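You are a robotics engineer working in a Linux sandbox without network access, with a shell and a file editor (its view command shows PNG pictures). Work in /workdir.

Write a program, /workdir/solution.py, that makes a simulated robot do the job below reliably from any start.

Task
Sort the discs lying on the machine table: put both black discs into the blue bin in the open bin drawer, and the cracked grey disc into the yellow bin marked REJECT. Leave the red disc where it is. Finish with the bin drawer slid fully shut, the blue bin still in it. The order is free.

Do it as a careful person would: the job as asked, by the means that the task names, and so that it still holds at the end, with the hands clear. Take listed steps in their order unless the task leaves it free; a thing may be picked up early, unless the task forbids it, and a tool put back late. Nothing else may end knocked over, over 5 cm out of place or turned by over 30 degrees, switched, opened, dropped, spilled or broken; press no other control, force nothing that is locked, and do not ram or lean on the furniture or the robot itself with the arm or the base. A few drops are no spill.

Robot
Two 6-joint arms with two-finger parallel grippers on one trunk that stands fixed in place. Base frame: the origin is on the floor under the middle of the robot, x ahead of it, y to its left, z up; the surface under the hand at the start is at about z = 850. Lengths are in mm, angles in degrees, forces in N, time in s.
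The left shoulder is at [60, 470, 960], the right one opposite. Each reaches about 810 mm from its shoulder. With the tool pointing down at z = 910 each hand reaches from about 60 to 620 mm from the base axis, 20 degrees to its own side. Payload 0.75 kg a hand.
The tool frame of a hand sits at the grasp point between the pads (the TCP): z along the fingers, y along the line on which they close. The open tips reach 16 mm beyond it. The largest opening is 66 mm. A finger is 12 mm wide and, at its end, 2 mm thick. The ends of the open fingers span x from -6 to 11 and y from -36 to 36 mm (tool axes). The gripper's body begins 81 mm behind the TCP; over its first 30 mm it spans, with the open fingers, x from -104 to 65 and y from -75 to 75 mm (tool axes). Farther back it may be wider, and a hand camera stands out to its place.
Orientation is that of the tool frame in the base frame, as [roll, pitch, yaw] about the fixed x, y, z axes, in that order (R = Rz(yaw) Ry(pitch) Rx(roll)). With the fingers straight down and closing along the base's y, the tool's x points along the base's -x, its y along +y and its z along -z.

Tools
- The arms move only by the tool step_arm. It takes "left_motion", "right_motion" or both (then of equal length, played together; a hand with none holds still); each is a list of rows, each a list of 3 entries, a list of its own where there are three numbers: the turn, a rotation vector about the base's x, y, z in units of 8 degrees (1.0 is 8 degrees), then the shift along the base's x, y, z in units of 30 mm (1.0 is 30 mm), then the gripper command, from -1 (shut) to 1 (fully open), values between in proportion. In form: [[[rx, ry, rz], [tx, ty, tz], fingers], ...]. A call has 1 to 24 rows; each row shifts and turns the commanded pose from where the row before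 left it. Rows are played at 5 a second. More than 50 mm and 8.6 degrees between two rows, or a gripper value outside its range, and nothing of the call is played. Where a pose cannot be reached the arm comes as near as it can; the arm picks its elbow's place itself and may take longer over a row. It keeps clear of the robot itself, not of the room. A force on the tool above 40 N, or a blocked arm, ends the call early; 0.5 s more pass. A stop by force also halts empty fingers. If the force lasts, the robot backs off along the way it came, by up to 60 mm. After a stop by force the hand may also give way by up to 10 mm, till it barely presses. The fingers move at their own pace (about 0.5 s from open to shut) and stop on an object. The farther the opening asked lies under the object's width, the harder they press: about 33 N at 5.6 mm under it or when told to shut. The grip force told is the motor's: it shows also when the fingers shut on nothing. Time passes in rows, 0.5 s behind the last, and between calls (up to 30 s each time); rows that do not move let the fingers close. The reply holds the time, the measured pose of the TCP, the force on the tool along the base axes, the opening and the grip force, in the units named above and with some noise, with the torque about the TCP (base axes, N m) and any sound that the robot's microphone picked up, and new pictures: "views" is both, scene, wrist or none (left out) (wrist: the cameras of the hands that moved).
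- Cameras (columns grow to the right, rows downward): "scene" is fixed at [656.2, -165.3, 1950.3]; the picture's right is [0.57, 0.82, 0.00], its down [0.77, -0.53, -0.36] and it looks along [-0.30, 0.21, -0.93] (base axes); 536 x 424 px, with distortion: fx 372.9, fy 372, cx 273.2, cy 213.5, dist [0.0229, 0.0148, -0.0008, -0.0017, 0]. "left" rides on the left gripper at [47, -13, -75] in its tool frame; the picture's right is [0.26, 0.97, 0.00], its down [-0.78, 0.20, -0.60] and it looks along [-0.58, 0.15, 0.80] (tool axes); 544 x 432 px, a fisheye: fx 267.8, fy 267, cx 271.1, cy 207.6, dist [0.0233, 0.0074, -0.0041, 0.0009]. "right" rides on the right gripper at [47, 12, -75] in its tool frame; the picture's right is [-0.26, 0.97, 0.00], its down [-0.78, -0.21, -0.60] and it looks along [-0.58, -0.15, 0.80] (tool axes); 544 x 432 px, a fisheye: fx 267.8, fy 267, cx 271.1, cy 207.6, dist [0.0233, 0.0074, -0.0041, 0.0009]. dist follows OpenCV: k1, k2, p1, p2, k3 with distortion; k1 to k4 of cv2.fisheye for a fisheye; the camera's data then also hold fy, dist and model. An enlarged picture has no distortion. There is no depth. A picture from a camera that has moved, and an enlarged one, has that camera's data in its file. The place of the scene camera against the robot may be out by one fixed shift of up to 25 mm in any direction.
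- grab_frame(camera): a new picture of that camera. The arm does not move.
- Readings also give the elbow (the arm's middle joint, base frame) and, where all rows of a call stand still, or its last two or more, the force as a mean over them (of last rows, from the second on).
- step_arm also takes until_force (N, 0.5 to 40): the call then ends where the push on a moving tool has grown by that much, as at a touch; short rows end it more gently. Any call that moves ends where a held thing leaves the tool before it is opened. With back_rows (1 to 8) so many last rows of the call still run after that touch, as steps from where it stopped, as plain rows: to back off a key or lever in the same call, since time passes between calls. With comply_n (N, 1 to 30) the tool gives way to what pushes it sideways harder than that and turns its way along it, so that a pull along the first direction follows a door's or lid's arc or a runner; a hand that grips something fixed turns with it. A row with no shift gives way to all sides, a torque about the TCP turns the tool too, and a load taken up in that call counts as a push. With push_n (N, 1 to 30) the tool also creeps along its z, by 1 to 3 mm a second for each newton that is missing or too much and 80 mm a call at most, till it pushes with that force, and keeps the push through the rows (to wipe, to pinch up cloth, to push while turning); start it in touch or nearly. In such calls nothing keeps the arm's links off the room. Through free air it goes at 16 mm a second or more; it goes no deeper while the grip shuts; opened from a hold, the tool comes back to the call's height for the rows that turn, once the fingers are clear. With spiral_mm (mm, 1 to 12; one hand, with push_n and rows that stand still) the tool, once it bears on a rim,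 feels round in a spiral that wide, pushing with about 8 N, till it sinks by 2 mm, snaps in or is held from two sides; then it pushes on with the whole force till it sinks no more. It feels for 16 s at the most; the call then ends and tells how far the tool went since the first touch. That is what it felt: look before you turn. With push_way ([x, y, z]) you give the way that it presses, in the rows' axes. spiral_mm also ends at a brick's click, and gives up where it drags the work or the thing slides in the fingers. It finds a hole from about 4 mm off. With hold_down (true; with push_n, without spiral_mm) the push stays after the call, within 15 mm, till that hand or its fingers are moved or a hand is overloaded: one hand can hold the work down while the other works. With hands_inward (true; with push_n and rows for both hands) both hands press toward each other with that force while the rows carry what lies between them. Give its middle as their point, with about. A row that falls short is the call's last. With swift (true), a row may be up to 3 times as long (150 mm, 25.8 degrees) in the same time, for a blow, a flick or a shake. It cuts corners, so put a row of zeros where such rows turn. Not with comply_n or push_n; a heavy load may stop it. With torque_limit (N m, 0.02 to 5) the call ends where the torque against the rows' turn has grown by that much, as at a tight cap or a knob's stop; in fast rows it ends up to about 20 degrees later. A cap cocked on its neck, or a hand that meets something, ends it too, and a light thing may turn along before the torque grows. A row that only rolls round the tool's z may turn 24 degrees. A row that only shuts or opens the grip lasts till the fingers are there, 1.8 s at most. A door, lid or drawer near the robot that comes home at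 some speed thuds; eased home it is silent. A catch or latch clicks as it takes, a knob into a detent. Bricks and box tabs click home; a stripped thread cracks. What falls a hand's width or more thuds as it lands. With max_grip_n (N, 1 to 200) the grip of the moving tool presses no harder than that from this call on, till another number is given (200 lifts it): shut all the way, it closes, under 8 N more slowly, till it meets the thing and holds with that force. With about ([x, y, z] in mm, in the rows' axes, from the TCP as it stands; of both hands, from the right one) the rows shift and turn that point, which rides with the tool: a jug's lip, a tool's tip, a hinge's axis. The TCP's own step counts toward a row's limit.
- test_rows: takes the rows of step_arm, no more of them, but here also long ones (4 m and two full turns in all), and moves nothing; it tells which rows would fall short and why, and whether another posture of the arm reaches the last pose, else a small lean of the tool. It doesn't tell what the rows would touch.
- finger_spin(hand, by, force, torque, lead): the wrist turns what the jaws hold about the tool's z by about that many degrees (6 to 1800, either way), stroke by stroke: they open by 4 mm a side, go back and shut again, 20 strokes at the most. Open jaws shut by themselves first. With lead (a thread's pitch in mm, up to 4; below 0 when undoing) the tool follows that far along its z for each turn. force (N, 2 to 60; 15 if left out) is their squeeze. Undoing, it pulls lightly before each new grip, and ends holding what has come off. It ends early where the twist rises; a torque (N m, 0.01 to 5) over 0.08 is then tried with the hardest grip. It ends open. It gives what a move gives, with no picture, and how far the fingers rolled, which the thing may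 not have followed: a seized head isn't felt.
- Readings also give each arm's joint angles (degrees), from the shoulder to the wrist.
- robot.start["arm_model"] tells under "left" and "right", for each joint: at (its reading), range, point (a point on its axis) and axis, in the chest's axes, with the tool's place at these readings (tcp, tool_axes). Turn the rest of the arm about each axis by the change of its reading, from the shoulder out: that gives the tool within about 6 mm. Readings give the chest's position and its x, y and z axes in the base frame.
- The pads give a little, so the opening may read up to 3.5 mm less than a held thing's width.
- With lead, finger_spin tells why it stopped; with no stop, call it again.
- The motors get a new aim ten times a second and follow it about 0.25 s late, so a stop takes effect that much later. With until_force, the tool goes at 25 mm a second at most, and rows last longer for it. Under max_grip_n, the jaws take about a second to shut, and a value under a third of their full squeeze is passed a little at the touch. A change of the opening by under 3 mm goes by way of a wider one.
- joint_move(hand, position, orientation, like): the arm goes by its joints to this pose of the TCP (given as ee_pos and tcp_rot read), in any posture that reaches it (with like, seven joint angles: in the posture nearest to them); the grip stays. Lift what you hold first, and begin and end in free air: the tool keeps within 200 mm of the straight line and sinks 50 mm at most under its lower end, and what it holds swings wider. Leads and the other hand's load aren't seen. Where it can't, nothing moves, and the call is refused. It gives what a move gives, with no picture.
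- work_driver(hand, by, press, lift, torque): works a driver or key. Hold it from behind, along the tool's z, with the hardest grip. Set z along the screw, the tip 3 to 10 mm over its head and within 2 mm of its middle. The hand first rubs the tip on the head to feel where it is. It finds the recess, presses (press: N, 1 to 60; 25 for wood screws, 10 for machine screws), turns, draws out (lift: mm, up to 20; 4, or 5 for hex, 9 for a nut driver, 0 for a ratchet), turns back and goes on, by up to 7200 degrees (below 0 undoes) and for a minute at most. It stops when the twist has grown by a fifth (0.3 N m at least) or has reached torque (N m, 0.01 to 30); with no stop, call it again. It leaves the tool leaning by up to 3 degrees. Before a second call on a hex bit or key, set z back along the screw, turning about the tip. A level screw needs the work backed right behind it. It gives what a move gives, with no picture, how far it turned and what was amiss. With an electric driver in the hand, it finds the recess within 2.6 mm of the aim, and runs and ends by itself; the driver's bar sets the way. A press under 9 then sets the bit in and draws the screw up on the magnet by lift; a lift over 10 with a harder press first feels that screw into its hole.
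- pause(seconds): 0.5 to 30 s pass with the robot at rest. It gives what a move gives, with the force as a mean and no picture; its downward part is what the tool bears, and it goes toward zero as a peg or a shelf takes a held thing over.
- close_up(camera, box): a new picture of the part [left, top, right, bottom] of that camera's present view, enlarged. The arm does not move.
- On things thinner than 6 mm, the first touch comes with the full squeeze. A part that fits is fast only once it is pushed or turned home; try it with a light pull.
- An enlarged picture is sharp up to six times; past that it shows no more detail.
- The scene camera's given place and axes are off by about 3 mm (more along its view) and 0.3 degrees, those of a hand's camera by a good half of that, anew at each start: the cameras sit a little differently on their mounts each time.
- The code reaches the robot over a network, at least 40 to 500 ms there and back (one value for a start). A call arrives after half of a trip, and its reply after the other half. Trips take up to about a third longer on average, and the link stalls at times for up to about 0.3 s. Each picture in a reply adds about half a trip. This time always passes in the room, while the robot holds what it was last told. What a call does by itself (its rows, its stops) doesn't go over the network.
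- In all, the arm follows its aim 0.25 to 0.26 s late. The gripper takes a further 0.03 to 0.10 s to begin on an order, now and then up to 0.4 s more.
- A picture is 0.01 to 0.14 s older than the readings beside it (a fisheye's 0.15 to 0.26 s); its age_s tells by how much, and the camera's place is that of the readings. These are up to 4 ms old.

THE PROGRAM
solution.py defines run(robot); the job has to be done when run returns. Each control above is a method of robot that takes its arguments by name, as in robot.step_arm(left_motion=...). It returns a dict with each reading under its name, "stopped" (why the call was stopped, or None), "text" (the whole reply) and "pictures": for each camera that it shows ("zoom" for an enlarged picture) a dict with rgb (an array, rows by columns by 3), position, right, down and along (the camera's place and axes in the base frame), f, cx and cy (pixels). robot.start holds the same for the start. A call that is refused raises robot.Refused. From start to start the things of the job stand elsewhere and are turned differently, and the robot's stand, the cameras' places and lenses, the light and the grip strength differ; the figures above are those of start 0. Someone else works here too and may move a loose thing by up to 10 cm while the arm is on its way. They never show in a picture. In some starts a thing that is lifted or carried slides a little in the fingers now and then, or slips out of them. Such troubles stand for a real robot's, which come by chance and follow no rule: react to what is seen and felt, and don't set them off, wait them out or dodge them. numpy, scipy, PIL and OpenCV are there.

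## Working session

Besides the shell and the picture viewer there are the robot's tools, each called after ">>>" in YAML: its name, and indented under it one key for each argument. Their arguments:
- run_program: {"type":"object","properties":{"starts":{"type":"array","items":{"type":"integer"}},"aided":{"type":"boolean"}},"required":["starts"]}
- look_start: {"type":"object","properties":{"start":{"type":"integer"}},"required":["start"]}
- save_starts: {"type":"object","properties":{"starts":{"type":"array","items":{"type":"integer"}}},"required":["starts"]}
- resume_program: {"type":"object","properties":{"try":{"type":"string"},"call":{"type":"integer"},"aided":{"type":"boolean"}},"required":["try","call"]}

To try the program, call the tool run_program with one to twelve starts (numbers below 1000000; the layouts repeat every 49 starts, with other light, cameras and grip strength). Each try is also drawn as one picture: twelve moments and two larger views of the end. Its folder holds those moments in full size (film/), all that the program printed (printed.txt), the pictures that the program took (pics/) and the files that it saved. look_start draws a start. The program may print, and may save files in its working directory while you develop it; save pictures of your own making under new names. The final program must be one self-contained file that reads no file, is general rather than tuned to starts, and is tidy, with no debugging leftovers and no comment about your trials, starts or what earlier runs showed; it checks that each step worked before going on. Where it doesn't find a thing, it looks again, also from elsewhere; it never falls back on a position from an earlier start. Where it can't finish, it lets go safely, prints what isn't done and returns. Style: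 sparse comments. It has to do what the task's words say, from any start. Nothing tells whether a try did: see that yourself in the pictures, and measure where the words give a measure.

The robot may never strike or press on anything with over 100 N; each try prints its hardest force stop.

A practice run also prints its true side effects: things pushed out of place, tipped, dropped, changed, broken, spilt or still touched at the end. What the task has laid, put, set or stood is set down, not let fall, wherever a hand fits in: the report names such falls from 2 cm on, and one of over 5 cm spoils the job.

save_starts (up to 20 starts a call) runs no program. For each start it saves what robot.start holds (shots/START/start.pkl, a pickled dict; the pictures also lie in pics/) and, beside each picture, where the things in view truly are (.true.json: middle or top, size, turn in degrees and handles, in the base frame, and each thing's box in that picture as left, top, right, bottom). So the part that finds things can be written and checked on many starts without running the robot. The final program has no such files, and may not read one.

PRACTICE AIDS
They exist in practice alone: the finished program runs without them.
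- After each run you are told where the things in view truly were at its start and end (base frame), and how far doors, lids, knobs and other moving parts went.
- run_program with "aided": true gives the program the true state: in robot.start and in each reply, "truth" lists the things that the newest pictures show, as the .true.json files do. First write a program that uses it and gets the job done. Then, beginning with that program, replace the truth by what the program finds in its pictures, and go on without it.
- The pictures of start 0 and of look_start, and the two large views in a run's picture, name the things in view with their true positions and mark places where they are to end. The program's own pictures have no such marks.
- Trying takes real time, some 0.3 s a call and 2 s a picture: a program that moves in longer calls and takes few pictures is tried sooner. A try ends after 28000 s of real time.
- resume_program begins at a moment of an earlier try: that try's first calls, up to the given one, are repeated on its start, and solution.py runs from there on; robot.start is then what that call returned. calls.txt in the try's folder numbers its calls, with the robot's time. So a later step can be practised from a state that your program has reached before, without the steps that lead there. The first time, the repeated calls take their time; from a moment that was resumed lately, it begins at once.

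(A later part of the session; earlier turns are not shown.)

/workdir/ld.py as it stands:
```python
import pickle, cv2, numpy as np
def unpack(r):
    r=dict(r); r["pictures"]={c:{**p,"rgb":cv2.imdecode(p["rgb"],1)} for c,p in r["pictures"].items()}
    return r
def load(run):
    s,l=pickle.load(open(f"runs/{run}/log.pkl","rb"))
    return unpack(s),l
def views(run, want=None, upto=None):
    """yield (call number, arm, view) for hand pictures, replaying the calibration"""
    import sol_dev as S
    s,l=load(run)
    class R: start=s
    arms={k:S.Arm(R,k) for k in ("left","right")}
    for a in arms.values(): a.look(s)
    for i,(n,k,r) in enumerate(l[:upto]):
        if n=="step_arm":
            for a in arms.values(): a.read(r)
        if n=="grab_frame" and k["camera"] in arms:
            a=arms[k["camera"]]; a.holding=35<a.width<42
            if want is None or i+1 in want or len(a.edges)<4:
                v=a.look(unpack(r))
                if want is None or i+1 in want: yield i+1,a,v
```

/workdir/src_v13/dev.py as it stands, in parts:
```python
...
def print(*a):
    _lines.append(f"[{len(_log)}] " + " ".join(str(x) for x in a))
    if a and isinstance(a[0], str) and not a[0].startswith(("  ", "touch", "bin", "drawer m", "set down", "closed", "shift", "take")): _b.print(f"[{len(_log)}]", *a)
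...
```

>>> resume_program:
  try: "027_start136"
  call: 264

```text
start 136: the program ran to its end; ended at 753 s after 139 calls; force stops 1, the hardest at 40 N; side effects: black disc was let fall 4 cm into its place; picture: runs/028_start136/film.png
truly, at the start (base frame, mm): black disc middle [425.0, 180.0, 852.0], turned 174.0 degrees; blue bin middle [713.0, 337.0, 902.0], turned -90.0 degrees; black disc middle [341.0, 304.0, 852.0], turned -10.0 degrees; grey disc middle [343.0, 104.0, 852.0], turned -178.0 degrees; parts bin middle [498.0, -135.0, 889.0], turned 16.0 degrees; bin drawer middle [699.0, 200.0, 884.0], slid to 170.0 (shut 0.0, open 170.0); red disc middle [412.0, 525.0, 852.0], turned -90.0 degrees
truly, at the end (base frame, mm): black disc middle [776.0, 376.0, 882.0], turned -59.0 degrees; blue bin middle [884.0, 337.0, 902.0], turned -90.0 degrees; black disc middle [901.0, 341.0, 867.0], turned -86.0 degrees; grey disc middle [461.0, -47.0, 855.0], turned 128.0 degrees; parts bin middle [465.0, -44.0, 889.0], turned 22.0 degrees; bin drawer middle [869.0, 200.0, 884.0], slid to -0.0 (shut 0.0, open 170.0); red disc middle [412.0, 525.0, 852.0], turned -90.0 degrees
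truly, parts that move: bin drawer slides from 0 (shut) to 170 (open) mm: 170 at the start, 0 to 170 on the way, -0 at the end; top machine drawer slides from 0 (shut) to 360 (open) mm: 0 at the start, 0 to 0 on the way, 0 at the end; suction pen button slides from 0 (shut) to 3 (open) mm: -0 at the start, -0 to -0 on the way, -0 at the end; upper locking lever turns from 0 (shut) to 42 (open) degrees: -0 at the start, -0 to -0 on the way, -0 at the end; lower locking lever turns from 0 (shut) to 36 (open) degrees: 0 at the start, 0 to 0 on the way, 0 at the end; first cupboard door turns from 0 (shut) to 110 (open) degrees: 0 at the start, 0 to 0 on the way, 0 at the end; second cupboard door turns from 0 (shut) to 110 (open) degrees: 0 at the start, 0 to 0 on the way, 0 at the end
[127] STOP stopped in row 1 (left hand): the force on the tool passed its limit at 40 N (the readings are from after the stop); the commanded pose is now the mea
[137] Not done: 2 black disc(s) not seen in the blue bin; 1 grey disc(s) not seen in the yellow bin
```

```bash
cd /workdir; grep -v "moved\|settle\|push\|carry\|lower" runs/028_start136/dev.txt | cut -c1-300 | head -8; python3 - <<'E'
from ld import *
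s,l=load("028_start136")
ims=[]
for i in range(19,45):
    n,k,r=l[i]
    if r["pictures"]:
        c,p=next(iter(unpack(r)["pictures"].items())); print(i+1,n,k,p["rgb"].shape)
        if i+1 in (25,35): ims.append(cv2.resize(p["rgb"],(816,648)))
cv2.imwrite("v.png",np.hstack(ims)[...,::-1])
E
```

```text
[20]   survey [552. 183. 886.] {'blue': Bin([716.5 318.6 862. ] -0.0 m0.92), 'yellow': Bin([466.9 -60.5 850. ] 111.3 m0.98)} [red([416. 506. 855.] 0.92 s0.91)]
[20] shift 1 [-5.2  15.91  0.  ] [array([ 0.2,  0. , -1.2, -0.1,  0.1]), array([-0.3,  0.1, -1. ,  0.3, -0.4])]
[26]   survey [547. 198. 886.] {'blue': Bin([711.3 334.4 862. ] -0.5 m0.92), 'yellow': Bin([461.7 -44.5 850. ] 111.3 m0.98)} [red([411. 521. 855.] 0.91 s0.91)]
[60]   choices []
[66]   survey [547. 198. 886.] {'blue': Bin([711.4 334.4 862. ] -0.2 m0.92), 'yellow': Bin([461.7 -44.5 850. ] 111.4 m0.98)} [red([411. 521. 855.] 0.91 s0.91)]
[100]   choices []
[106]   survey [547. 198. 886.] {'blue': Bin([711.4 334.4 862. ] -0.0 m0.92), 'yellow': Bin([461.8 -44.5 850. ] 111.3 m0.98)} [red([411. 521. 855.] 0.92 s0.91)]
[127] STOP stopped in row 1 (left hand): the force on the tool passed its limit at 40 N (the readings are from after the stop); the commanded pose is now the mea
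20 close_up {'camera': 'scene', 'box': [226, 149, 324, 246]} (421, 536, 3)
21 grab_frame {'camera': 'scene'} (424, 536, 3)
22 close_up {'camera': 'scene', 'box': [119, 62, 288, 227]} (421, 536, 3)
23 close_up {'camera': 'scene', 'box': [204, 120, 373, 290]} (421, 536, 3)
24 close_up {'camera': 'scene', 'box': [290, 180, 463, 356]} (421, 536, 3)
25 close_up {'camera': 'scene', 'box': [276, 278, 378, 387]} (421, 536, 3)
26 close_up {'camera': 'scene', 'box': [226, 149, 324, 247]} (421, 536, 3)
29 grab_frame {'camera': 'left'} (432, 544, 3)
32 grab_frame {'camera': 'left'} (432, 544, 3)
35 grab_frame {'camera': 'left'} (432, 544, 3)
38 grab_frame {'camera': 'left'} (432, 544, 3)
41 grab_frame {'camera': 'left'} (432, 544, 3)
```

View /workdir/v.png

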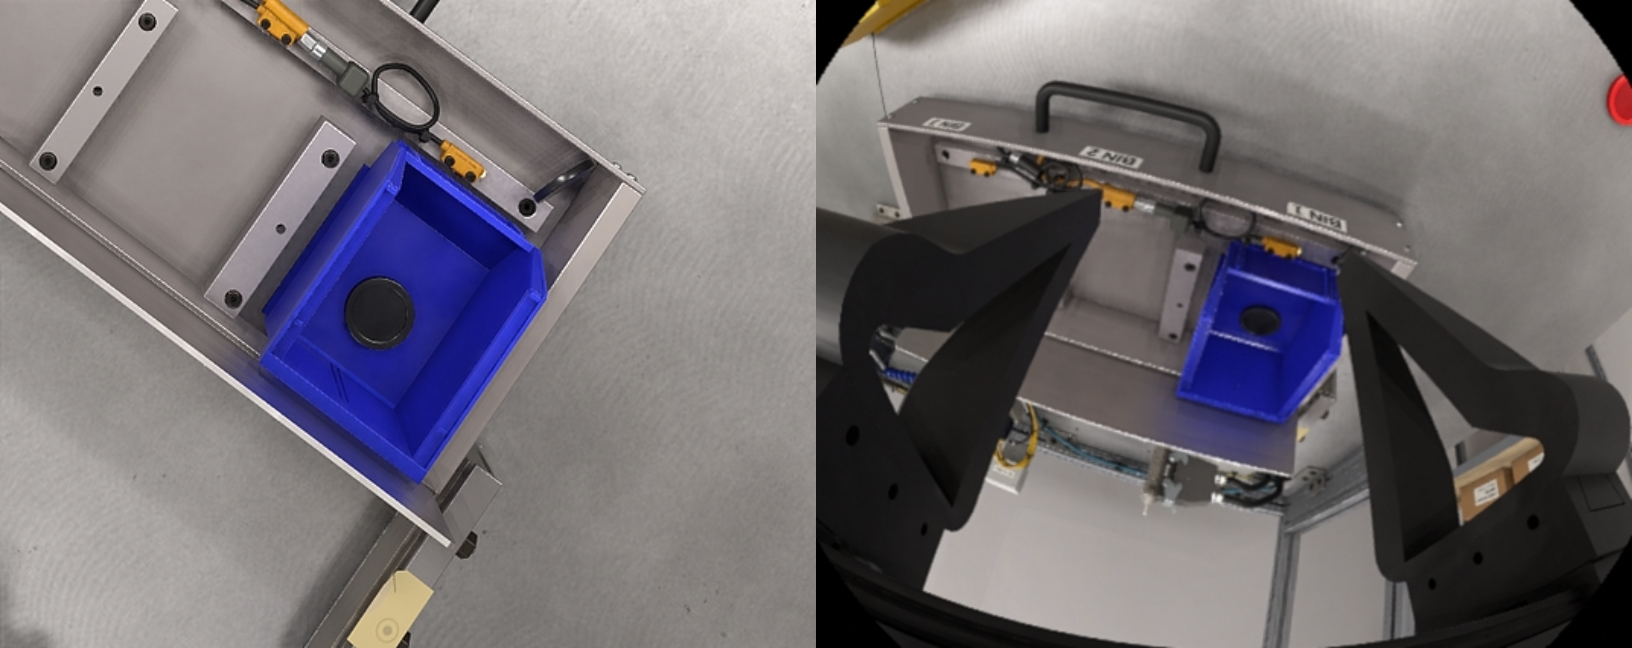

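>>> resume_program:
  try: "027_start136"
  call: 190

```text
start 136: the program ran to its end; ended at 761 s after 215 calls; force stops 1, the hardest at 40 N; side effects: black disc was let fall 4 cm into its place; picture: runs/029_start136/film.png
truly, at the start (base frame, mm): black disc middle [425.0, 180.0, 852.0], turned 174.0 degrees; blue bin middle [713.0, 337.0, 902.0], turned -90.0 degrees; black disc middle [341.0, 304.0, 852.0], turned -10.0 degrees; grey disc middle [343.0, 104.0, 852.0], turned -178.0 degrees; parts bin middle [498.0, -135.0, 889.0], turned 16.0 degrees; bin drawer middle [699.0, 200.0, 884.0], slid to 170.0 (shut 0.0, open 170.0); red disc middle [412.0, 525.0, 852.0], turned -90.0 degrees
truly, at the end (base frame, mm): black disc middle [776.0, 376.0, 883.0], turned -61.0 degrees; blue bin middle [884.0, 337.0, 902.0], turned -90.0 degrees; black disc middle [901.0, 341.0, 867.0], turned -86.0 degrees; grey disc middle [459.0, -48.0, 855.0], turned 156.0 degrees; parts bin middle [465.0, -44.0, 889.0], turned 22.0 degrees; bin drawer middle [869.0, 200.0, 884.0], slid to -0.0 (shut 0.0, open 170.0); red disc middle [412.0, 525.0, 852.0], turned -90.0 degrees
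truly, parts that move: bin drawer slides from 0 (shut) to 170 (open) mm: 170 at the start, 0 to 170 on the way, -0 at the end; top machine drawer slides from 0 (shut) to 360 (open) mm: 0 at the start, 0 to 0 on the way, 0 at the end; suction pen button slides from 0 (shut) to 3 (open) mm: -0 at the start, -0 to -0 on the way, -0 at the end; upper locking lever turns from 0 (shut) to 42 (open) degrees: -0 at the start, -0 to -0 on the way, -0 at the end; lower locking lever turns from 0 (shut) to 36 (open) degrees: 0 at the start, 0 to 0 on the way, 0 at the end; first cupboard door turns from 0 (shut) to 110 (open) degrees: 0 at the start, 0 to 0 on the way, 0 at the end; second cupboard door turns from 0 (shut) to 110 (open) degrees: 0 at the start, 0 to 0 on the way, 0 at the end
[203] STOP stopped in row 1 (left hand): the force on the tool passed its limit at 40 N (the readings are from after the stop); the commanded pose is now the mea
[213] Not done: 2 black disc(s) not seen in the blue bin
```

```bash
cd /workdir && ls && cat build.sh && wc -l src/*.py && cat src/a_vision.py
```

```text
bins_scene.pkl
build.sh
bv.pkl
crops.pkl
e1.py
e2.py
e3.py
e4.py
e5.py
e6.py
ed.py
exp1.py
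final_a.py
kin.py
ld.py
lib.py
lst.py
manh.py
mont.py
ov.py
pics
probe_base.py
runs
sh.py
shots
sol_dev.py
sol_old.py
solution.py
src
src_v10
src_v11
src_v12
src_v13
src_v9
start0
t1.py
t10.py
t11.py
t12.py
t13.py
t14.py
t15.py
t16.py
t17.py
t18.py
t19.py
t2.py
t20.py
t21.py
t22.py
t23.py
t24.py
t25.py
t26.py
t27.py
t28.py
t29.out
t29.py
t3.py
t30.py
t31.py
t32.py
t33.py
t4.py
t5.py
t6.py
t7.py
t9.py
v
v.png
v_flip.png
v_flip2.png
v_flip3.png
cd /workdir
cat src/a_vision.py src/b_arm.py src/c_job.py > sol_dev.py
if [ "$1" = final ]; then grep -v '# DEV$' sol_dev.py > solution.py; else cat sol_dev.py src/dev.py > solution.py; fi
python3 -c "import ast;ast.parse(open('solution.py').read())"
  428 src/a_vision.py
  290 src/b_arm.py
  657 src/c_job.py
   37 src/dev.py
 1412 total
"""Sort the discs on the machine table into their bins, then shut the bin drawer.

The scene camera gives the layout. The hand cameras give the true lean of each hand, from the
straight edges of the room, and guide every grasp and every set-down. Lengths are in mm.
"""
import itertools
from dataclasses import dataclass, replace

import cv2
import numpy as np
from scipy.optimize import least_squares
from scipy.spatial.transform import Rotation

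TABLE = 850.0
DRAWER_FLOOR = 862.0
HANDLE_Z = 886.0
HANDLE_TO_FRONT = 35.0
DISC_RADIUS, DISC_RECESS, DISC_HEIGHT = 20.0, 15.0, 5.0
BIN_FLOOR = 3.0
BIN_FOR = {"black": "blue", "grey": "yellow"}
BIN_HSV = {"blue": ((108, 135, 45), (132, 255, 255)), "yellow": ((12, 100, 45), (36, 255, 255))}
BIN_FOOT = {"blue": DRAWER_FLOOR, "yellow": TABLE}
# Bin axes: x runs from the low front lip to the back wall.
BIN_CORNERS = np.array([[x, s * y, z] for s in (1, -1) for x, y, z in (
    (66.5, 52.5, 78), (-51, 52.5, 78), (66.5, 52.5, 70), (-66.5, 46, 46), (-66.5, 46, 22),
    (-42, 49, 0), (57, 49, 0))], float)
BIN_RIM = BIN_CORNERS[[0, 1, 3, 10, 8, 7]]

TIP = 16.0
UPPER_ARM, FOREARM, WRIST_TO_TCP = 306.0, 300.0, 200.0
EASY_REACH, REACH, FULL_REACH = 586.0, 596.0, 602.0
FULL_OPEN, RELEASE_OPEN = 66.0, 45.0
UP = np.array([0.0, 0.0, 1.0])
DOWN = np.diag([-1.0, 1.0, -1.0])


class Setback(Exception):
    """A step did not work; look again and retry."""


class Slip(Setback):
    """The held disc has left the fingers."""


def unit(v):
    return v / np.linalg.norm(v, axis=-1, keepdims=True)


def turn(vector):
    return Rotation.from_rotvec(vector).as_matrix()


def turn_vector(matrix):
    return Rotation.from_matrix(matrix).as_rotvec()


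def spin(angle):
    c, s = np.cos(angle), np.sin(angle)
    return np.array([[c, -s, 0], [s, c, 0], [0, 0, 1]])


def wrap(angle):
    return (angle + np.pi) % (2 * np.pi) - np.pi


def apart(a, b):
    return np.hypot(a[0] - b[0], a[1] - b[1])


# ---------------------------------------------------------------- cameras

class View:
    """One picture with its camera model."""

    def __init__(self, picture):
        self.rgb = np.ascontiguousarray(picture["rgb"])
        self.size = np.array(self.rgb.shape[1::-1])
        self.position = np.array(picture["position"], float)
        axes = np.array([picture["right"], picture["down"], picture["along"]], float).T
        self.axes = Rotation.from_matrix(axes).as_matrix()
        self.focal = np.array([picture["f"], picture.get("fy", picture["f"])])
        self.centre = np.array([picture["cx"], picture["cy"]])
        self.fisheye = picture.get("model") == "fisheye"
        self.dist = np.array(picture.get("dist", np.zeros(5)), float)
        self.hidden = np.zeros(self.rgb.shape[:2], bool)

    def _stretch(self, angle):
        return 1 + sum(k * angle ** (2 * i + 2) for i, k in enumerate(self.dist[:4]))

    def _distort(self, q):
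        k1, k2, p1, p2, k3 = self.dist
        x, y = q[..., 0], q[..., 1]
        r = np.minimum(x * x + y * y, 2.0)
        g = 1 + r * (k1 + r * (k2 + r * k3))
        return np.stack([x * g + 2 * p1 * x * y + p2 * (r + 2 * x * x),
                         y * g + p1 * (r + 2 * y * y) + 2 * p2 * x * y], -1)

    def pixels(self, points):
        c = (np.asarray(points, float) - self.position) @ self.axes
        if not self.fisheye:
            return self._distort(c[..., :2] / c[..., 2:]) * self.focal + self.centre
        r = np.linalg.norm(c[..., :2], axis=-1, keepdims=True) + 1e-9
        angle = np.minimum(np.arctan2(r, c[..., 2:]), 1.7)
        return c[..., :2] / r * angle * self._stretch(angle) * self.focal + self.centre

    def rays(self, pixels):
        seen = (np.asarray(pixels, float) - self.centre) / self.focal
        if self.fisheye:
            angle = r = np.linalg.norm(seen, axis=-1, keepdims=True) + 1e-9
            for _ in range(6):
                angle = r / self._stretch(angle)
            return np.concatenate([seen / r * np.sin(angle), np.cos(angle)], -1) @ self.axes.T
        q = seen
        for _ in range(6):
            q = q + seen - self._distort(q)
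        return unit(np.concatenate([q, np.ones_like(q[..., :1])], -1)) @ self.axes.T

    def at_height(self, pixels, z):
        rays = self.rays(pixels)
        return self.position + rays * (z - self.position[2]) / np.minimum(rays[..., 2:], -1e-3)

    def along_sight(self, point, z):
        sight = point - self.position
        return self.position + sight * (z - self.position[2]) / sight[2]

    def sample(self, points):
        """Colours at a 2-D array of points, and which of them the picture shows."""
        uv = self.pixels(points).astype(np.float32)
        colour = cv2.remap(self.rgb.astype(np.float32), uv, None, cv2.INTER_CUBIC,
                           borderMode=cv2.BORDER_REPLICATE)
        shown = cv2.remap((~self.hidden).astype(np.uint8), uv, None, cv2.INTER_NEAREST)
        return np.clip(colour, 0, 255), shown > 0

    def cover(self, points):
        """Mask of the outline of a convex body."""
        shares = np.linspace(0, 1, 7)[:, None, None, None]
        between = shares * points[:, None] + (1 - shares) * points[None]
        uv = np.round(self.pixels(between.reshape(-1, 3))).astype(np.int32)
        return cv2.fillConvexPoly(np.zeros(self.hidden.shape, np.uint8), cv2.convexHull(uv), 1) > 0


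def grow(mask, pixels):
    return cv2.dilate(mask.astype(np.uint8), np.ones((2 * pixels + 1,) * 2, np.uint8)) > 0


def top_view(views, low, high, z, step):
    """The plane at height z from above, rows along x; earlier views take precedence."""
    x, y = np.meshgrid(np.arange(low[0], high[0], step), np.arange(low[1], high[1], step), indexing="ij")
    points = np.stack([x, y, np.full(x.shape, float(z))], -1)
    image, known = np.zeros(points.shape, np.float32), np.zeros(x.shape, bool)
    for view in reversed(views):
        colour, shown = view.sample(points)
        image[shown] = colour[shown]
        known |= shown
    return image, known, points


def straight_edges(view):
    """Straight edges in a hand picture: normals of their planes of sight, and their lengths."""
    focal, middle = 300.0, np.array([450.0, 310.0])

    def sights(uv):
        return np.concatenate([uv - middle, np.full(uv.shape[:-1] + (1,), focal)], -1) @ view.axes.T

    grid = np.stack(np.meshgrid(np.arange(900.0), np.arange(700.0)), -1)
    colour, shown = view.sample(view.position + sights(grid))
    shown = ~grow(~shown, 5)
    grey = (255 * (colour.mean(-1) / 255) ** 0.7).astype(np.uint8)
    found = cv2.createLineSegmentDetector().detect(grey)[0]
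    if found is None:
        return np.zeros((0, 3)), np.zeros(0)
    ends = found.reshape(-1, 2, 2).astype(float)
    shares = np.linspace(0, 1, 9)[:, None]
    along = np.round(ends[:, :1] * shares + ends[:, 1:] * (1 - shares)).astype(int)
    ends = unit(sights(ends[shown[along[..., 1].clip(0, 699), along[..., 0].clip(0, 899)].mean(1) > 0.7]))
    normals = np.cross(ends[:, 0], ends[:, 1])
    lengths = np.linalg.norm(normals, axis=1)
    return unit(normals[lengths > 0.04]), lengths[lengths > 0.04]


# ---------------------------------------------------------------- discs

@dataclass
class Disc:
    kind: str
    top: np.ndarray
    score: float
    shade: float = 0.0

    @property
    def foot(self):
        return self.top - DISC_HEIGHT * UP


def judge_disc(image, known, row, column, step):
    """A disc's kind (None if unclear) and its shade: its brightness against the ground around it."""
    rows, columns = np.ogrid[:image.shape[0], :image.shape[1]]
    r = np.hypot(rows - row, columns - column) * step
    inside, rim, around = (image[known & (r >= a) & (r < b)] for a, b in ((0, 13), (16, 18.5), (24, 30)))
    if len(inside) < 0.5 * (r < 13).sum() or min(len(rim), len(around)) < 10:
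        return None, 0.0
    colour = np.median(inside, 0)
    shade = colour.max() / max(1, np.percentile(around.max(-1), 70))
    if colour[0] > 1.7 * colour[1:].max() and colour[0] > 70:
        return "red", shade
    if np.ptp(colour) > 0.3 * colour.max() + 6:
        return None, shade
    if shade < 0.44:
        return "black", shade
    return ("grey" if np.percentile(rim.mean(-1), 25) > 0.65 * colour.mean() and shade < 1.5 else None), shade


def find_discs(views, low, high, z, step=1.0):
    """Discs with their tops near height z, found as rings of edges, best first; the kind is None if unclear."""
    image, known, points = top_view(views, low, high, z, step)
    smooth = cv2.GaussianBlur(np.log(image + 25), (0, 0), 0.8 / step)
    gx, gy = np.gradient(smooth, step, axis=(0, 1))
    energy = (gx ** 2 + gy ** 2).mean(-1) + 0.012 ** 2
    usable = ~grow(~known, 2)
    cos2, sin2 = (usable * m.mean(-1) / energy for m in (gx ** 2 - gy ** 2, 2 * gx * gy))
    reach = int(26 / step)
    dx, dy = np.mgrid[-reach:reach + 1, -reach:reach + 1] * step
    angle = np.arctan2(dy, dx)

    def ring(radius):
        band = np.exp(-0.5 * ((np.hypot(dx, dy) - radius) / 0.8) ** 2)
        band /= band.sum()
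        return cv2.filter2D(cos2, -1, band * np.cos(2 * angle)) + cv2.filter2D(sin2, -1, band * np.sin(2 * angle))

    score = np.zeros(known.shape)
    for scale in (0.94, 1.0, 1.06):
        outer, inner = ring(scale * DISC_RADIUS), ring(scale * DISC_RECESS)
        score = np.maximum(score, np.maximum(0.85 * outer + 0.15 * inner, 0.5 * (outer + inner)))
    peaks = np.argwhere((score > 0.42) & (score >= cv2.dilate(score, np.ones((reach, reach)))))
    discs = []
    for row, column in peaks:
        kind, shade = judge_disc(image, known, row, column, step)
        discs.append(Disc(kind, points[row, column], score[row, column], shade))
    return sorted(discs, key=lambda d: -d.score)


def refine_disc(view, disc):
    """Fit the rims of a disc in a near picture; their size gives its height."""
    step, span = 0.25, 32
    image, known, _ = top_view([view], disc.top - span, disc.top + span, disc.top[2], step)
    shade = cv2.GaussianBlur(np.log(image.max(-1) + 25), (0, 0), 0.4 / step)
    gradient = np.stack(np.gradient(shade, step), -1) * ~grow(~known, 4)[..., None]
    sight = view.position - disc.top
    angles = np.radians(np.arange(0, 360, 5))
    out = np.stack([np.cos(angles), np.sin(angles)], -1)
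    wall = np.maximum(0, out @ sight[:2] - DISC_RADIUS) * DISC_HEIGHT / (sight[2] + DISC_HEIGHT)
    # Each rim: directions, radius, and whether it brightens outwards (1), darkens (-1) or may do either (0).
    rims = [(out, DISC_RADIUS + wall, 1)]
    if disc.kind == "grey":
        near = wall > 0.6
        rims = [(out[near], DISC_RADIUS + wall[near], 1), (out[near], DISC_RADIUS, -1),
                (out[~near], DISC_RADIUS, 0), (out, DISC_RECESS, 1)]

    def contrast(trials, ways, radii, sense):
        scales = 1 + trials[:, None, 2:] / DISC_RADIUS
        at = (trials[:, None, :2] + ways * np.reshape(radii, (-1, 1)) * scales + span) / step
        slope = (cv2.remap(gradient, at[..., ::-1].astype(np.float32), None, cv2.INTER_LINEAR) * ways).sum(-1)
        return np.tanh((slope * sense if sense else np.abs(slope)) / (0.12 if disc.kind == "grey" else 0.5))

    best = np.zeros(3)
    for spacing, reach in ((0.4, 11), (0.1, 4)):
        trials = best + spacing * np.array(list(itertools.product(*[range(-reach, reach + 1)] * 2, range(-7, 8))))
        scores = np.concatenate([contrast(trials, *rim) for rim in rims if len(rim[0])], 1).mean(1)
        scores *= 1 - (trials[:, 2] / DISC_RADIUS * sight[2] / 45) ** 2
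        best = trials[scores.argmax()]
    top = view.position + (best * [1, 1, 0] - sight) / (1 + best[2] / DISC_RADIUS)
    return replace(disc, top=top, score=scores.max())


# ---------------------------------------------------------------- bins and drawer

@dataclass
class Bin:
    foot: np.ndarray
    yaw: float
    match: float = 0.0

    def place(self, points):
        return self.foot + np.asarray(points, float) @ spin(self.yaw).T

    def holds(self, point):
        x, y, _ = (point - self.foot) @ spin(self.yaw)
        return abs(x) < 62 and abs(y) < 45


def bin_mask(rgb, colour):
    return cv2.inRange(cv2.cvtColor(cv2.GaussianBlur(rgb, (0, 0), 0.7), cv2.COLOR_RGB2HSV), *BIN_HSV[colour]) > 0


def tint(rgb, colour):
    red, green, blue = np.moveaxis(rgb.astype(np.float32), -1, 0)
    return blue - np.maximum(red, green) if colour == "blue" else np.minimum(red, green) - blue


def bin_blob(view, colour, low, high):
    """Mask of the biggest patch of the bin's colour that lies over the given area."""
    mask = cv2.morphologyEx((bin_mask(view.rgb, colour) & ~view.hidden).astype(np.uint8),
                            cv2.MORPH_OPEN, np.ones((3, 3), np.uint8))
    count, labels, stats, middles = cv2.connectedComponentsWithStats(mask)
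    best, best_area = None, 3000.0
    for label in range(1, count):
        point = view.at_height(middles[label], BIN_FOOT[colour] + 45)
        area = stats[label, cv2.CC_STAT_AREA] * (np.linalg.norm(point - view.position) / view.focal[0]) ** 2
        if area > best_area and (point[:2] > low).all() and (point[:2] < high).all():
            best, best_area = labels == label, area
    return best


def fit_bin(view, colour, low, high):
    """Pose of a bin from its outline, or None. Whatever the robot hides counts neither way."""
    blob = bin_blob(view, colour, low, high)
    if blob is None:
        return None
    # The bin's reflection in the table has the same hue, but is paler.
    strength = tint(cv2.GaussianBlur(view.rgb, (0, 0), 0.7), colour)
    blob &= strength >= 0.45 * np.median(strength[blob])
    contour = max(cv2.findContours(blob.astype(np.uint8), cv2.RETR_EXTERNAL, cv2.CHAIN_APPROX_NONE)[0], key=len)
    blob = cv2.fillPoly(np.zeros(blob.shape, np.uint8), [contour], 1) > 0
    unknown = (view.hidden | ((view.rgb.max(-1) < 75) & ~blob))
    unknown[[0, -1]] = unknown[:, [0, -1]] = True
    contour = contour[:, 0]
    edge = contour[~grow(view.hidden, 3)[contour[:, 1], contour[:, 0]]
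                   & (contour > 1).all(1) & (contour < view.size - 2).all(1)]
    if len(edge) < 30:
        return None
    z = BIN_FOOT[colour]
    middle = view.at_height(np.argwhere(blob).mean(0)[::-1], z + 50)
    depth = np.linalg.norm(middle - view.position)
    ahead = (middle - view.position) / depth
    across = unit(np.cross(ahead, view.axes[:, 0]))
    frame = np.stack([across, np.cross(ahead, across), ahead], 1)

    def flat(sights):
        c = sights @ frame
        return depth * c[:, :2] / np.maximum(c[:, 2:], 1e-3)

    outline = flat(view.rays(edge[::max(1, len(edge) // 150)]))

    def pose(p, match=0.0):
        return Bin(np.array([p[0], p[1], z]), wrap(p[2]), match)

    def misfit(p, scale):
        corners = flat(pose(p).place(BIN_CORNERS) - view.position)
        hull = corners[cv2.convexHull(corners.astype(np.float32), returnPoints=False)[:, 0]]
        normals = unit(np.roll(hull, -1, 0) - hull) @ [[0, -1], [1, 0]]
        outside = (outline @ normals.T - (hull * normals).sum(1)).max(1)
        return np.sign(outside) * scale * np.sqrt(np.log1p((outside / scale) ** 2))

    pixel = depth / view.focal[0]
    sliver = cv2.getStructuringElement(cv2.MORPH_ELLIPSE, (int(2.5 / pixel) + 1,) * 2)
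    fits = []
    for yaw in np.radians(np.arange(0, 360, 45)):
        p = np.array([middle[0], middle[1], yaw])
        for scale in (6.0, 1.2):
            fit = least_squares(misfit, p, args=(scale,), method="lm", x_scale=[1, 1, 0.02], ftol=1e-3, max_nfev=80)
            p = fit.x
        model = view.cover(pose(p).place(BIN_CORNERS))
        overlap = (model & blob & ~unknown).sum() / max(1, ((model | blob) & ~unknown).sum())
        # The two ends differ only in their corners, so slivers along the edges must not count.
        wrong = cv2.morphologyEx(((model ^ blob) & ~unknown).astype(np.uint8), cv2.MORPH_OPEN, sliver)
        fits.append((300 * np.exp(-fit.fun ** 2).mean() - pixel ** 2 * np.count_nonzero(wrong), pose(p, overlap)))
    return max(fits, key=lambda f: f[0])[1]


def trace_bin(view, colour, guess):
    """Refine a bin's pose in a near picture by the sharp step in colour at its rim, which reflections lack."""
    inside = view.cover(guess.place(BIN_RIM)) & ~view.hidden & bin_mask(view.rgb, colour)
    if inside.sum() < 1000:
        return Bin(guess.foot, guess.yaw)
    strength = tint(view.rgb, colour)
    strength = np.clip(strength / np.median(strength[inside]), 0, 1.3)
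    rim = np.concatenate([np.linspace(a, b, int(np.linalg.norm(b - a) / 3) + 1, endpoint=False)
                          for a, b in zip(BIN_RIM, np.roll(BIN_RIM, -1, 0))])
    uv = view.pixels(guess.place(rim))
    normals = unit(np.roll(uv, -1, 0) - uv) @ [[0, -1], [1, 0]]
    normals *= np.sign(((uv - uv.mean(0)) * normals).sum())

    def steps(feet, yaw, width):
        smooth = cv2.GaussianBlur(strength, (0, 0), 0.6 * width)
        at = view.pixels(feet[:, None] + rim @ spin(yaw).T).astype(np.float32)
        inner, outer = (cv2.remap(smooth, (at + d * normals).astype(np.float32), None, cv2.INTER_LINEAR)
                        for d in (-width, width))
        shown = cv2.remap((~view.hidden).astype(np.uint8), at, None, cv2.INTER_NEAREST) > 0
        return np.maximum(inner - outer, 0) * shown, shown

    foot, yaw = guess.foot, guess.yaw
    for spacing, reach, width in ((2.5, 9, 3.0), (0.75, 4, 1.5)):
        feet = foot + spacing * np.array(list(itertools.product(*[range(-reach, reach + 1)] * 2, range(-4, 5))))
        yaws = yaw + spacing * np.radians(0.7) * np.arange(-3, 4)
        scores = np.array([np.tanh(steps(feet, angle, width)[0] / 0.25).mean(1) for angle in yaws])
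        scores *= 1 - (((feet - [*guess.foot[:2], BIN_FOOT[colour]]) / [90, 90, 60]) ** 2).sum(1)
        best_yaw, best_foot = np.unravel_index(scores.argmax(), scores.shape)
        foot, yaw = feet[best_foot], yaws[best_yaw]
    step, shown = (a[0] for a in steps(foot[None], yaw, 3.0))
    found = normals[step > 0.25]
    pinned = np.linalg.eigvalsh(found.T @ found)[0] > 6
    return Bin(foot, yaw, len(found) / shown.sum() if pinned else 0.0)


def floor_covered(view, colour, bin_):
    """Area of the bin's floor, in square mm, on which something of another colour is seen."""
    x, y = np.mgrid[-42:54, -38:39]
    rgb, shown = view.sample(bin_.place(np.stack([x, y, np.full(x.shape, BIN_FLOOR + DISC_HEIGHT)], -1)))
    strength = tint(rgb, colour)[shown]
    return (strength < 0.35 * np.percentile(strength, 85)).sum() if shown.any() else 0


def find_handle(views, low, high):
    """Middle of the drawer's handle, a dark U lying open towards the drawer, or None."""
    image, known, points = top_view(views, low, high, HANDLE_Z, 1.0)
    shade = np.log(cv2.GaussianBlur(image.max(-1), (0, 0), 1) + 25)
    shade[~known] = np.median(shade[known]) if known.any() else 0

    def darker(distance, axis):
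        sides = np.minimum(np.roll(shade, distance, axis), np.roll(shade, -distance, axis))
        return np.clip(sides - shade, 0, 0.35) / 0.35

    bar = cv2.blur(darker(9, 0), (100, 3))
    legs = np.roll(cv2.blur(darker(9, 1), (3, 14)), -19, 0)
    score = 0.6 * bar + 0.2 * (np.roll(legs, 60, 1) + np.roll(legs, -60, 1))
    score = cv2.GaussianBlur(score, (0, 0), 1.5)
    row, column = np.unravel_index(score.argmax(), score.shape)
    return points[row, column] if score[row, column] > 0.45 else None
```

```bash
cd /workdir && cat src/b_arm.py
```

```text
# ---------------------------------------------------------------- hand shape and obstacles

# Cuts through one finger: height above its end, span along the tool's x, inner and outer face.
FINGER = np.array([[0, -5, 5, 0, 2], [50, -25, 15, 3, 25], [62, -31, 22, 4, 27], [75, -35, 22, 5, 28],
                   [92, -29, 15, 5, 28]], float)
HELD_DISC = np.array([spin(a) @ [DISC_RADIUS, 0, z] for a in np.radians(range(0, 360, 30)) for z in (0, -DISC_HEIGHT)])
RELIEF_SPAN = 560


def finger_cut(height, width, side):
    x0, x1, y0, y1 = (np.interp(height, FINGER[:, 0], FINGER[:, k]) for k in range(1, 5))
    return np.array([[x, side * (width / 2 + y), -height] for x in (x0, (x0 + x1) / 2, x1) for y in (y0, y1)])


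def hand_points(width):
    """Points on the hand, in tool axes from midway between the finger ends."""
    def block(x0, x1, y, near, far):
        return np.array(list(itertools.product(
            np.linspace(x0, x1, int((x1 - x0) / 10) + 1), np.linspace(-y, y, int(y / 5) + 1), (-near, -far))))

    fingers = [finger_cut(h, width, side) for h in range(0, 92, 7) for side in (1, -1)]
    return np.concatenate(fingers + [block(-41, 23, 76, 92, 122), block(38, 60, 22, 86, 108),
                                     block(-110, -55, 30, 101, 145)])


LOADED_HAND = np.concatenate([hand_points(RELEASE_OPEN), HELD_DISC])


@dataclass
class Box:
    origin: np.ndarray
    yaw: float
    low: tuple
    high: tuple

    def distance(self, points):
        q = (points - self.origin) @ spin(self.yaw)
        gap = np.maximum(np.subtract(self.low, q), q - self.high)
        return np.linalg.norm(np.maximum(gap, 0), axis=-1) + np.minimum(gap.max(-1), 0)


def bin_walls(bin_):
    spans = [((58, -52.5, 0), (66.5, 52.5, 78)), ((-66.5, -46, 0), (-61, 46, 46)),
             ((-61, -46, 0), (-52, 46, 22)), ((-52, -46, 0), (-42, 46, 11))]
    for y0, y1 in ((42.5, 52.5), (-52.5, -42.5)):
        spans += [((-53, y0, 0), (66.5, y1, 78)), ((-64, y0, 0), (-53, y1, 62))]
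    return [Box(bin_.foot, bin_.yaw, *span) for span in spans]


def drawer_parts(handle):
    spans = [((-5, -65, 31), (5, 65, 41)), ((0, -65, 31), (35, -55, 41)), ((0, 55, 31), (35, 65, 41)),
             ((35, -213, 0), (40, 213, 67)), ((232, -213, 0), (238, 215, 137)),
             ((35, -213, 0), (235, -197, 67)), ((35, 197, 0), (235, 213, 67)),
             ((74, -185, 0), (92, 185, 24)), ((45, -115, 0), (94, 80, 40)),
             ((108, -74, 0), (232, -52, 26)), ((108, 52, 0), (232, 74, 26))]
    return [Box(np.array([handle[0], handle[1], TABLE]), 0.0, *span) for span in spans]


def clearance(points, boxes):
    """Least distance to the boxes for each set of points (last axes: point, coordinate)."""
    least = np.full(points.shape[:-2], 200.0)
    middle = points.reshape(-1, 3).mean(0)
    spread = np.linalg.norm(points - middle, axis=-1).max()
    for box in boxes:
        if box.distance(middle) < spread + 60:
            least = np.minimum(least, box.distance(points).min(-1))
    return least


def relief(boxes, bin_, margin):
    """Heights of the boxes, widened by margin, above a bin's foot: a 1 mm grid in the bin's axes."""
    heights = np.full((2 * RELIEF_SPAN + 1,) * 2, TABLE - bin_.foot[2], np.float32)
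    for box in sorted(boxes, key=lambda b: b.origin[2] + b.high[2]):
        (x0, y0, _), (x1, y1, top) = box.low, box.high
        corners = box.origin + np.array([[x0, y0, top], [x0, y1, top], [x1, y1, top], [x1, y0, top]]) @ spin(box.yaw).T
        corners = (corners - bin_.foot) @ spin(bin_.yaw)
        cells = np.round(corners[:, 1::-1] + RELIEF_SPAN).astype(np.int32)
        cv2.fillConvexPoly(heights, cells, corners[0, 2] + margin / 2)
    return cv2.dilate(heights, cv2.getStructuringElement(cv2.MORPH_ELLIPSE, (2 * margin + 1,) * 2))


def lowest_tips(ground, spots, hand):
    """The least height of the tip over each spot of a relief at which the hand's points stay above it."""
    starts, offsets = (np.round(p[:, :2]).astype(int) @ [len(ground), 1] for p in (spots + RELIEF_SPAN, hand))
    return (ground.take(starts[:, None] + offsets) - hand[:, 2].astype(np.float32)).max(1)


def leaning(yaw, lean=0.0, towards=0.0):
    """A hand turned by yaw whose fingers point lean away from straight down, in a compass direction."""
    return turn(lean * np.array([np.sin(towards), -np.cos(towards), 0])) @ spin(yaw) @ DOWN


# ---------------------------------------------------------------- arms

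class Arm:
    """One arm, addressed by the point between its finger ends and its true orientation."""

    def __init__(self, robot, side):
        self.robot, self.side = robot, side
        self.outward = 1 if side == "left" else -1
        shoulder = robot.start["arm_model"][side]["point"][1]
        self.shoulder = np.add(robot.start["chest position"], shoulder)
        self.offsets = np.zeros(5)
        self.edges = []
        self.grip = 1.0
        self.holding = False
        self.blocked = False
        self.read(robot.start)
        self.aim, self.aim_turn = self.tcp, self.read_turn

    def read(self, reply):
        self.tcp = np.array(reply[self.side + "_ee_pos"], float)
        self.read_turn = Rotation.from_euler("xyz", reply[self.side + "_tcp_rot"], degrees=True).as_matrix()
        self.width = reply[self.side + "_gripper_width"]

    @property
    def rotation(self):
        return self.skew(self.tcp, self.read_turn) @ self.read_turn

    @property
    def tip(self):
        return self.tcp + TIP * self.rotation[:, 2]

    @property
    def lag(self):
        return self.aim - self.tcp

    def bearing(self, point):
        return np.arctan2(point[1] - self.shoulder[1], point[0] - self.shoulder[0])

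    def wrist(self, tip, rotation):
        return tip - (TIP + WRIST_TO_TCP) * rotation[:, 2] - self.shoulder

    def stretch(self, tip, rotation):
        return np.linalg.norm(self.wrist(tip, rotation), axis=-1)

    def within_reach(self, tip, rotation, reach=REACH):
        """The tip, drawn in level towards the shoulder as far as the arm's length requires."""
        wrist = self.wrist(tip, rotation)
        radius = np.hypot(*wrist[:2])
        excess = max(0, radius - np.sqrt(max(reach ** 2 - wrist[2] ** 2, 1)))
        return tip - excess / radius * wrist * [1, 1, 0]

    def twist(self, tip, rotation):
        """The turn about the fingers, counted from the arm's plane, and the lean that is left."""
        local = spin(-self.bearing(tip)) @ rotation @ DOWN
        angle = np.arctan2(local[1, 0] - local[0, 1], local[0, 0] + local[1, 1])
        return angle, turn_vector(local @ spin(-angle))

    def joint_axes(self, tcp, rotation):
        wrist = self.wrist(tcp + TIP * rotation[:, 2], rotation)
        length = np.linalg.norm(wrist)
        bend = np.arccos(min(1, (FOREARM ** 2 + length ** 2 - UPPER_ARM ** 2) / (2 * FOREARM * length)))
        level = unit(np.cross(UP, wrist))
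        forearm = turn(bend * level) @ wrist / length
        return np.array([UP, level, forearm, unit(np.cross(forearm, rotation[:, 2])), rotation[:, 2]])

    def skew(self, tcp, rotation):
        """How the joints' offsets turn the hand away from its reading in this posture."""
        return turn(self.offsets @ self.joint_axes(tcp, rotation))

    def calibrate(self, search=False):
        """Fit the joints' offsets so that the edges seen so far run along the room's axes."""
        normals = np.concatenate([n for n, _, _ in self.edges])
        lengths = np.concatenate([length for _, length, _ in self.edges])
        axes = np.concatenate([np.broadcast_to(a, (len(n), 5, 3)) for n, _, a in self.edges])
        noise = np.radians(0.35 + 0.06 / lengths)
        prior = np.radians([1.0, 1.0, 4.0, 4.0, 4.0])
        if search:
            slopes = np.cross(axes, normals[:, None])
            trials = np.radians([(0, 0) + t for t in itertools.product(range(-10, 11), repeat=3)])
            self.offsets = max(trials, key=lambda t: lengths @ np.exp(
                -0.5 * (np.abs(normals + t @ slopes).min(1) / (noise + 0.005)) ** 2))
        for _ in range(8):
            turned = Rotation.from_rotvec(self.offsets @ axes).apply(normals)
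            nearest = np.eye(3)[np.abs(turned).argmin(1)]
            error = (turned * nearest).sum(1)
            slope = np.einsum("njk,nk->nj", axes, np.cross(turned, nearest))
            weighted = slope.T / noise ** 2 / (1 + (error / (1.2 * noise)) ** 2) ** 2
            self.offsets = self.offsets - np.linalg.solve(
                weighted @ slope + np.diag(prior ** -2), weighted @ error + self.offsets / prior ** 2)

    def look(self, reply=None):
        """A picture from the hand, with the hand masked out and the camera's place corrected."""
        if reply is None:
            self.play([self.row()] * 2)
            reply = self.robot.grab_frame(camera=self.side)
        if self.side + "_ee_pos" in reply:
            self.read(reply)
        view = View(reply["pictures"][self.side])
        tip = self.tcp + TIP * self.read_turn[:, 2]
        parts = [np.concatenate([finger_cut(h, self.width, side) for h in pair])
                 for side in (1, -1) for pair in zip(FINGER[:-1, 0], FINGER[1:, 0])]
        if self.holding:
            parts.append(HELD_DISC * [1.15, 1.15, 2.2] + [0, 0, 3])
        for part in parts:
            view.hidden |= view.cover(tip + part @ self.read_turn.T)
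        pixels = np.stack(np.meshgrid(*map(np.arange, view.size)), -1)
        view.hidden |= view.rays(pixels) @ self.read_turn[:, 2] < 0.09
        view.hidden |= np.linalg.norm(pixels - view.centre, axis=-1) > 285
        view.hidden = grow(view.hidden, 5)
        self.edges.append(straight_edges(view) + (self.joint_axes(self.tcp, self.read_turn),))
        self.calibrate(search=len(self.edges) <= 3)
        skew = self.skew(self.tcp, self.read_turn)
        view.axes = skew @ view.axes
        view.position = self.tcp + skew @ (view.position - self.tcp)
        return view

    def row(self, rotate=(0, 0, 0), shift=(0, 0, 0)):
        return [(np.degrees(rotate) / 8).tolist(), (np.array(shift) / 30).tolist(), float(self.grip)]

    def play(self, rows):
        """Play rows and follow the commanded pose; False if the arm was stopped on the way."""
        for first in range(0, len(rows), 24):
            batch = rows[first:first + 24]
            reply = self.robot.step_arm(**{self.side + "_motion": batch})
            self.read(reply)
            for rotate, shift, _ in batch:
                self.aim = self.aim + 30 * np.array(shift)
                self.aim_turn = turn(np.radians(rotate) * 8) @ self.aim_turn
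            self.blocked = bool(reply["stopped"])
            stopped = self.blocked or any("out of reach" in name for name in reply)
            if stopped or np.linalg.norm(self.lag) > 60:
                self.aim, self.aim_turn = self.tcp, self.read_turn
            if self.holding and self.width < 30:
                self.set_fingers(RELEASE_OPEN)
                raise Slip("the disc slipped out of the fingers")
            if stopped:
                return False
        return True

    def path(self, start, start_turn, end, end_turn, step):
        """Poses on a way round the shoulder that never winds the wrist through its end stop."""
        def polar(point, rotation):
            angle, lean = self.twist(point, rotation)
            return np.array([self.bearing(point), apart(point, self.shoulder), point[2], angle, *lean])

        a, b = polar(start, start_turn), polar(end, end_turn)
        d = b - a
        length = np.linalg.norm([d[0] * max(a[1], b[1]), d[1], d[2]])
        turning = max(abs(d[0] + d[3]), abs(d[0])) + np.linalg.norm(d[4:])
        count = int(np.ceil(max(length / step, np.degrees(turning) / 7, 1)))
        return [(spin(q[0]) @ [q[1], 0, q[2]] + self.shoulder * [1, 1, 0],
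                 spin(q[0]) @ turn(q[4:]) @ spin(q[3]) @ DOWN)
                for q in (a + d * k / count for k in range(1, count + 1))]

    def command(self, tip, rotation, trim=False):
        """The pose to ask for; with trim, it allows for the amount by which the arm now trails its command."""
        aim = tip - TIP * rotation[:, 2]
        aim_turn = self.skew(aim, rotation).T @ rotation
        if trim:
            return aim + self.lag, self.aim_turn @ self.read_turn.T @ aim_turn
        return aim, aim_turn

    def follow(self, commands, step):
        """Pass through commanded poses in one go, by rows of at most step."""
        poses = [(self.aim, self.aim_turn)]
        for command in commands:
            for aim, aim_turn in self.path(*poses[-1], *command, step):
                ahead = TIP * aim_turn[:, 2]
                poses.append((self.within_reach(aim + ahead, aim_turn, FULL_REACH) - ahead, aim_turn))
        return self.play([self.row(turn_vector(b[1] @ a[1].T), b[0] - a[0]) for a, b in zip(poses, poses[1:])])

    def move(self, tip, rotation, step=30.0, trim=False):
        return self.follow([self.command(tip, rotation, trim)], step)

    def go(self, tip, rotation, **options):
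        """A move through free air; it may end a little short at the limit of the arm's reach."""
        if not self.move(tip, rotation, **options) and (self.blocked or np.linalg.norm(self.tip - tip) > 30):
            raise Setback("the %s arm was stopped on its way" % self.side)

    def settle(self, tip, rotation):
        """Move to a pose nearby and correct for friction; True if the hand gets there."""
        for _ in range(4):
            free = self.move(tip, rotation, step=11, trim=True)
            print("  settle", (self.tip - tip).round(1), self.lag.round(1), tip.round(0))  # DEV
            if not free or np.linalg.norm((self.tip - tip) / [6, 6, 3]) < 1:
                break
        return not self.blocked and np.linalg.norm(self.tip - tip) < 13

    def nudge(self, shift, rows=1):
        return self.play([self.row(shift=np.array(shift) / rows)] * rows)

    def set_fingers(self, width):
        self.holding = False
        self.grip = 2 * width / FULL_OPEN - 1
        if not self.play([self.row()] * 2):
            self.play([self.row()] * 2)
```

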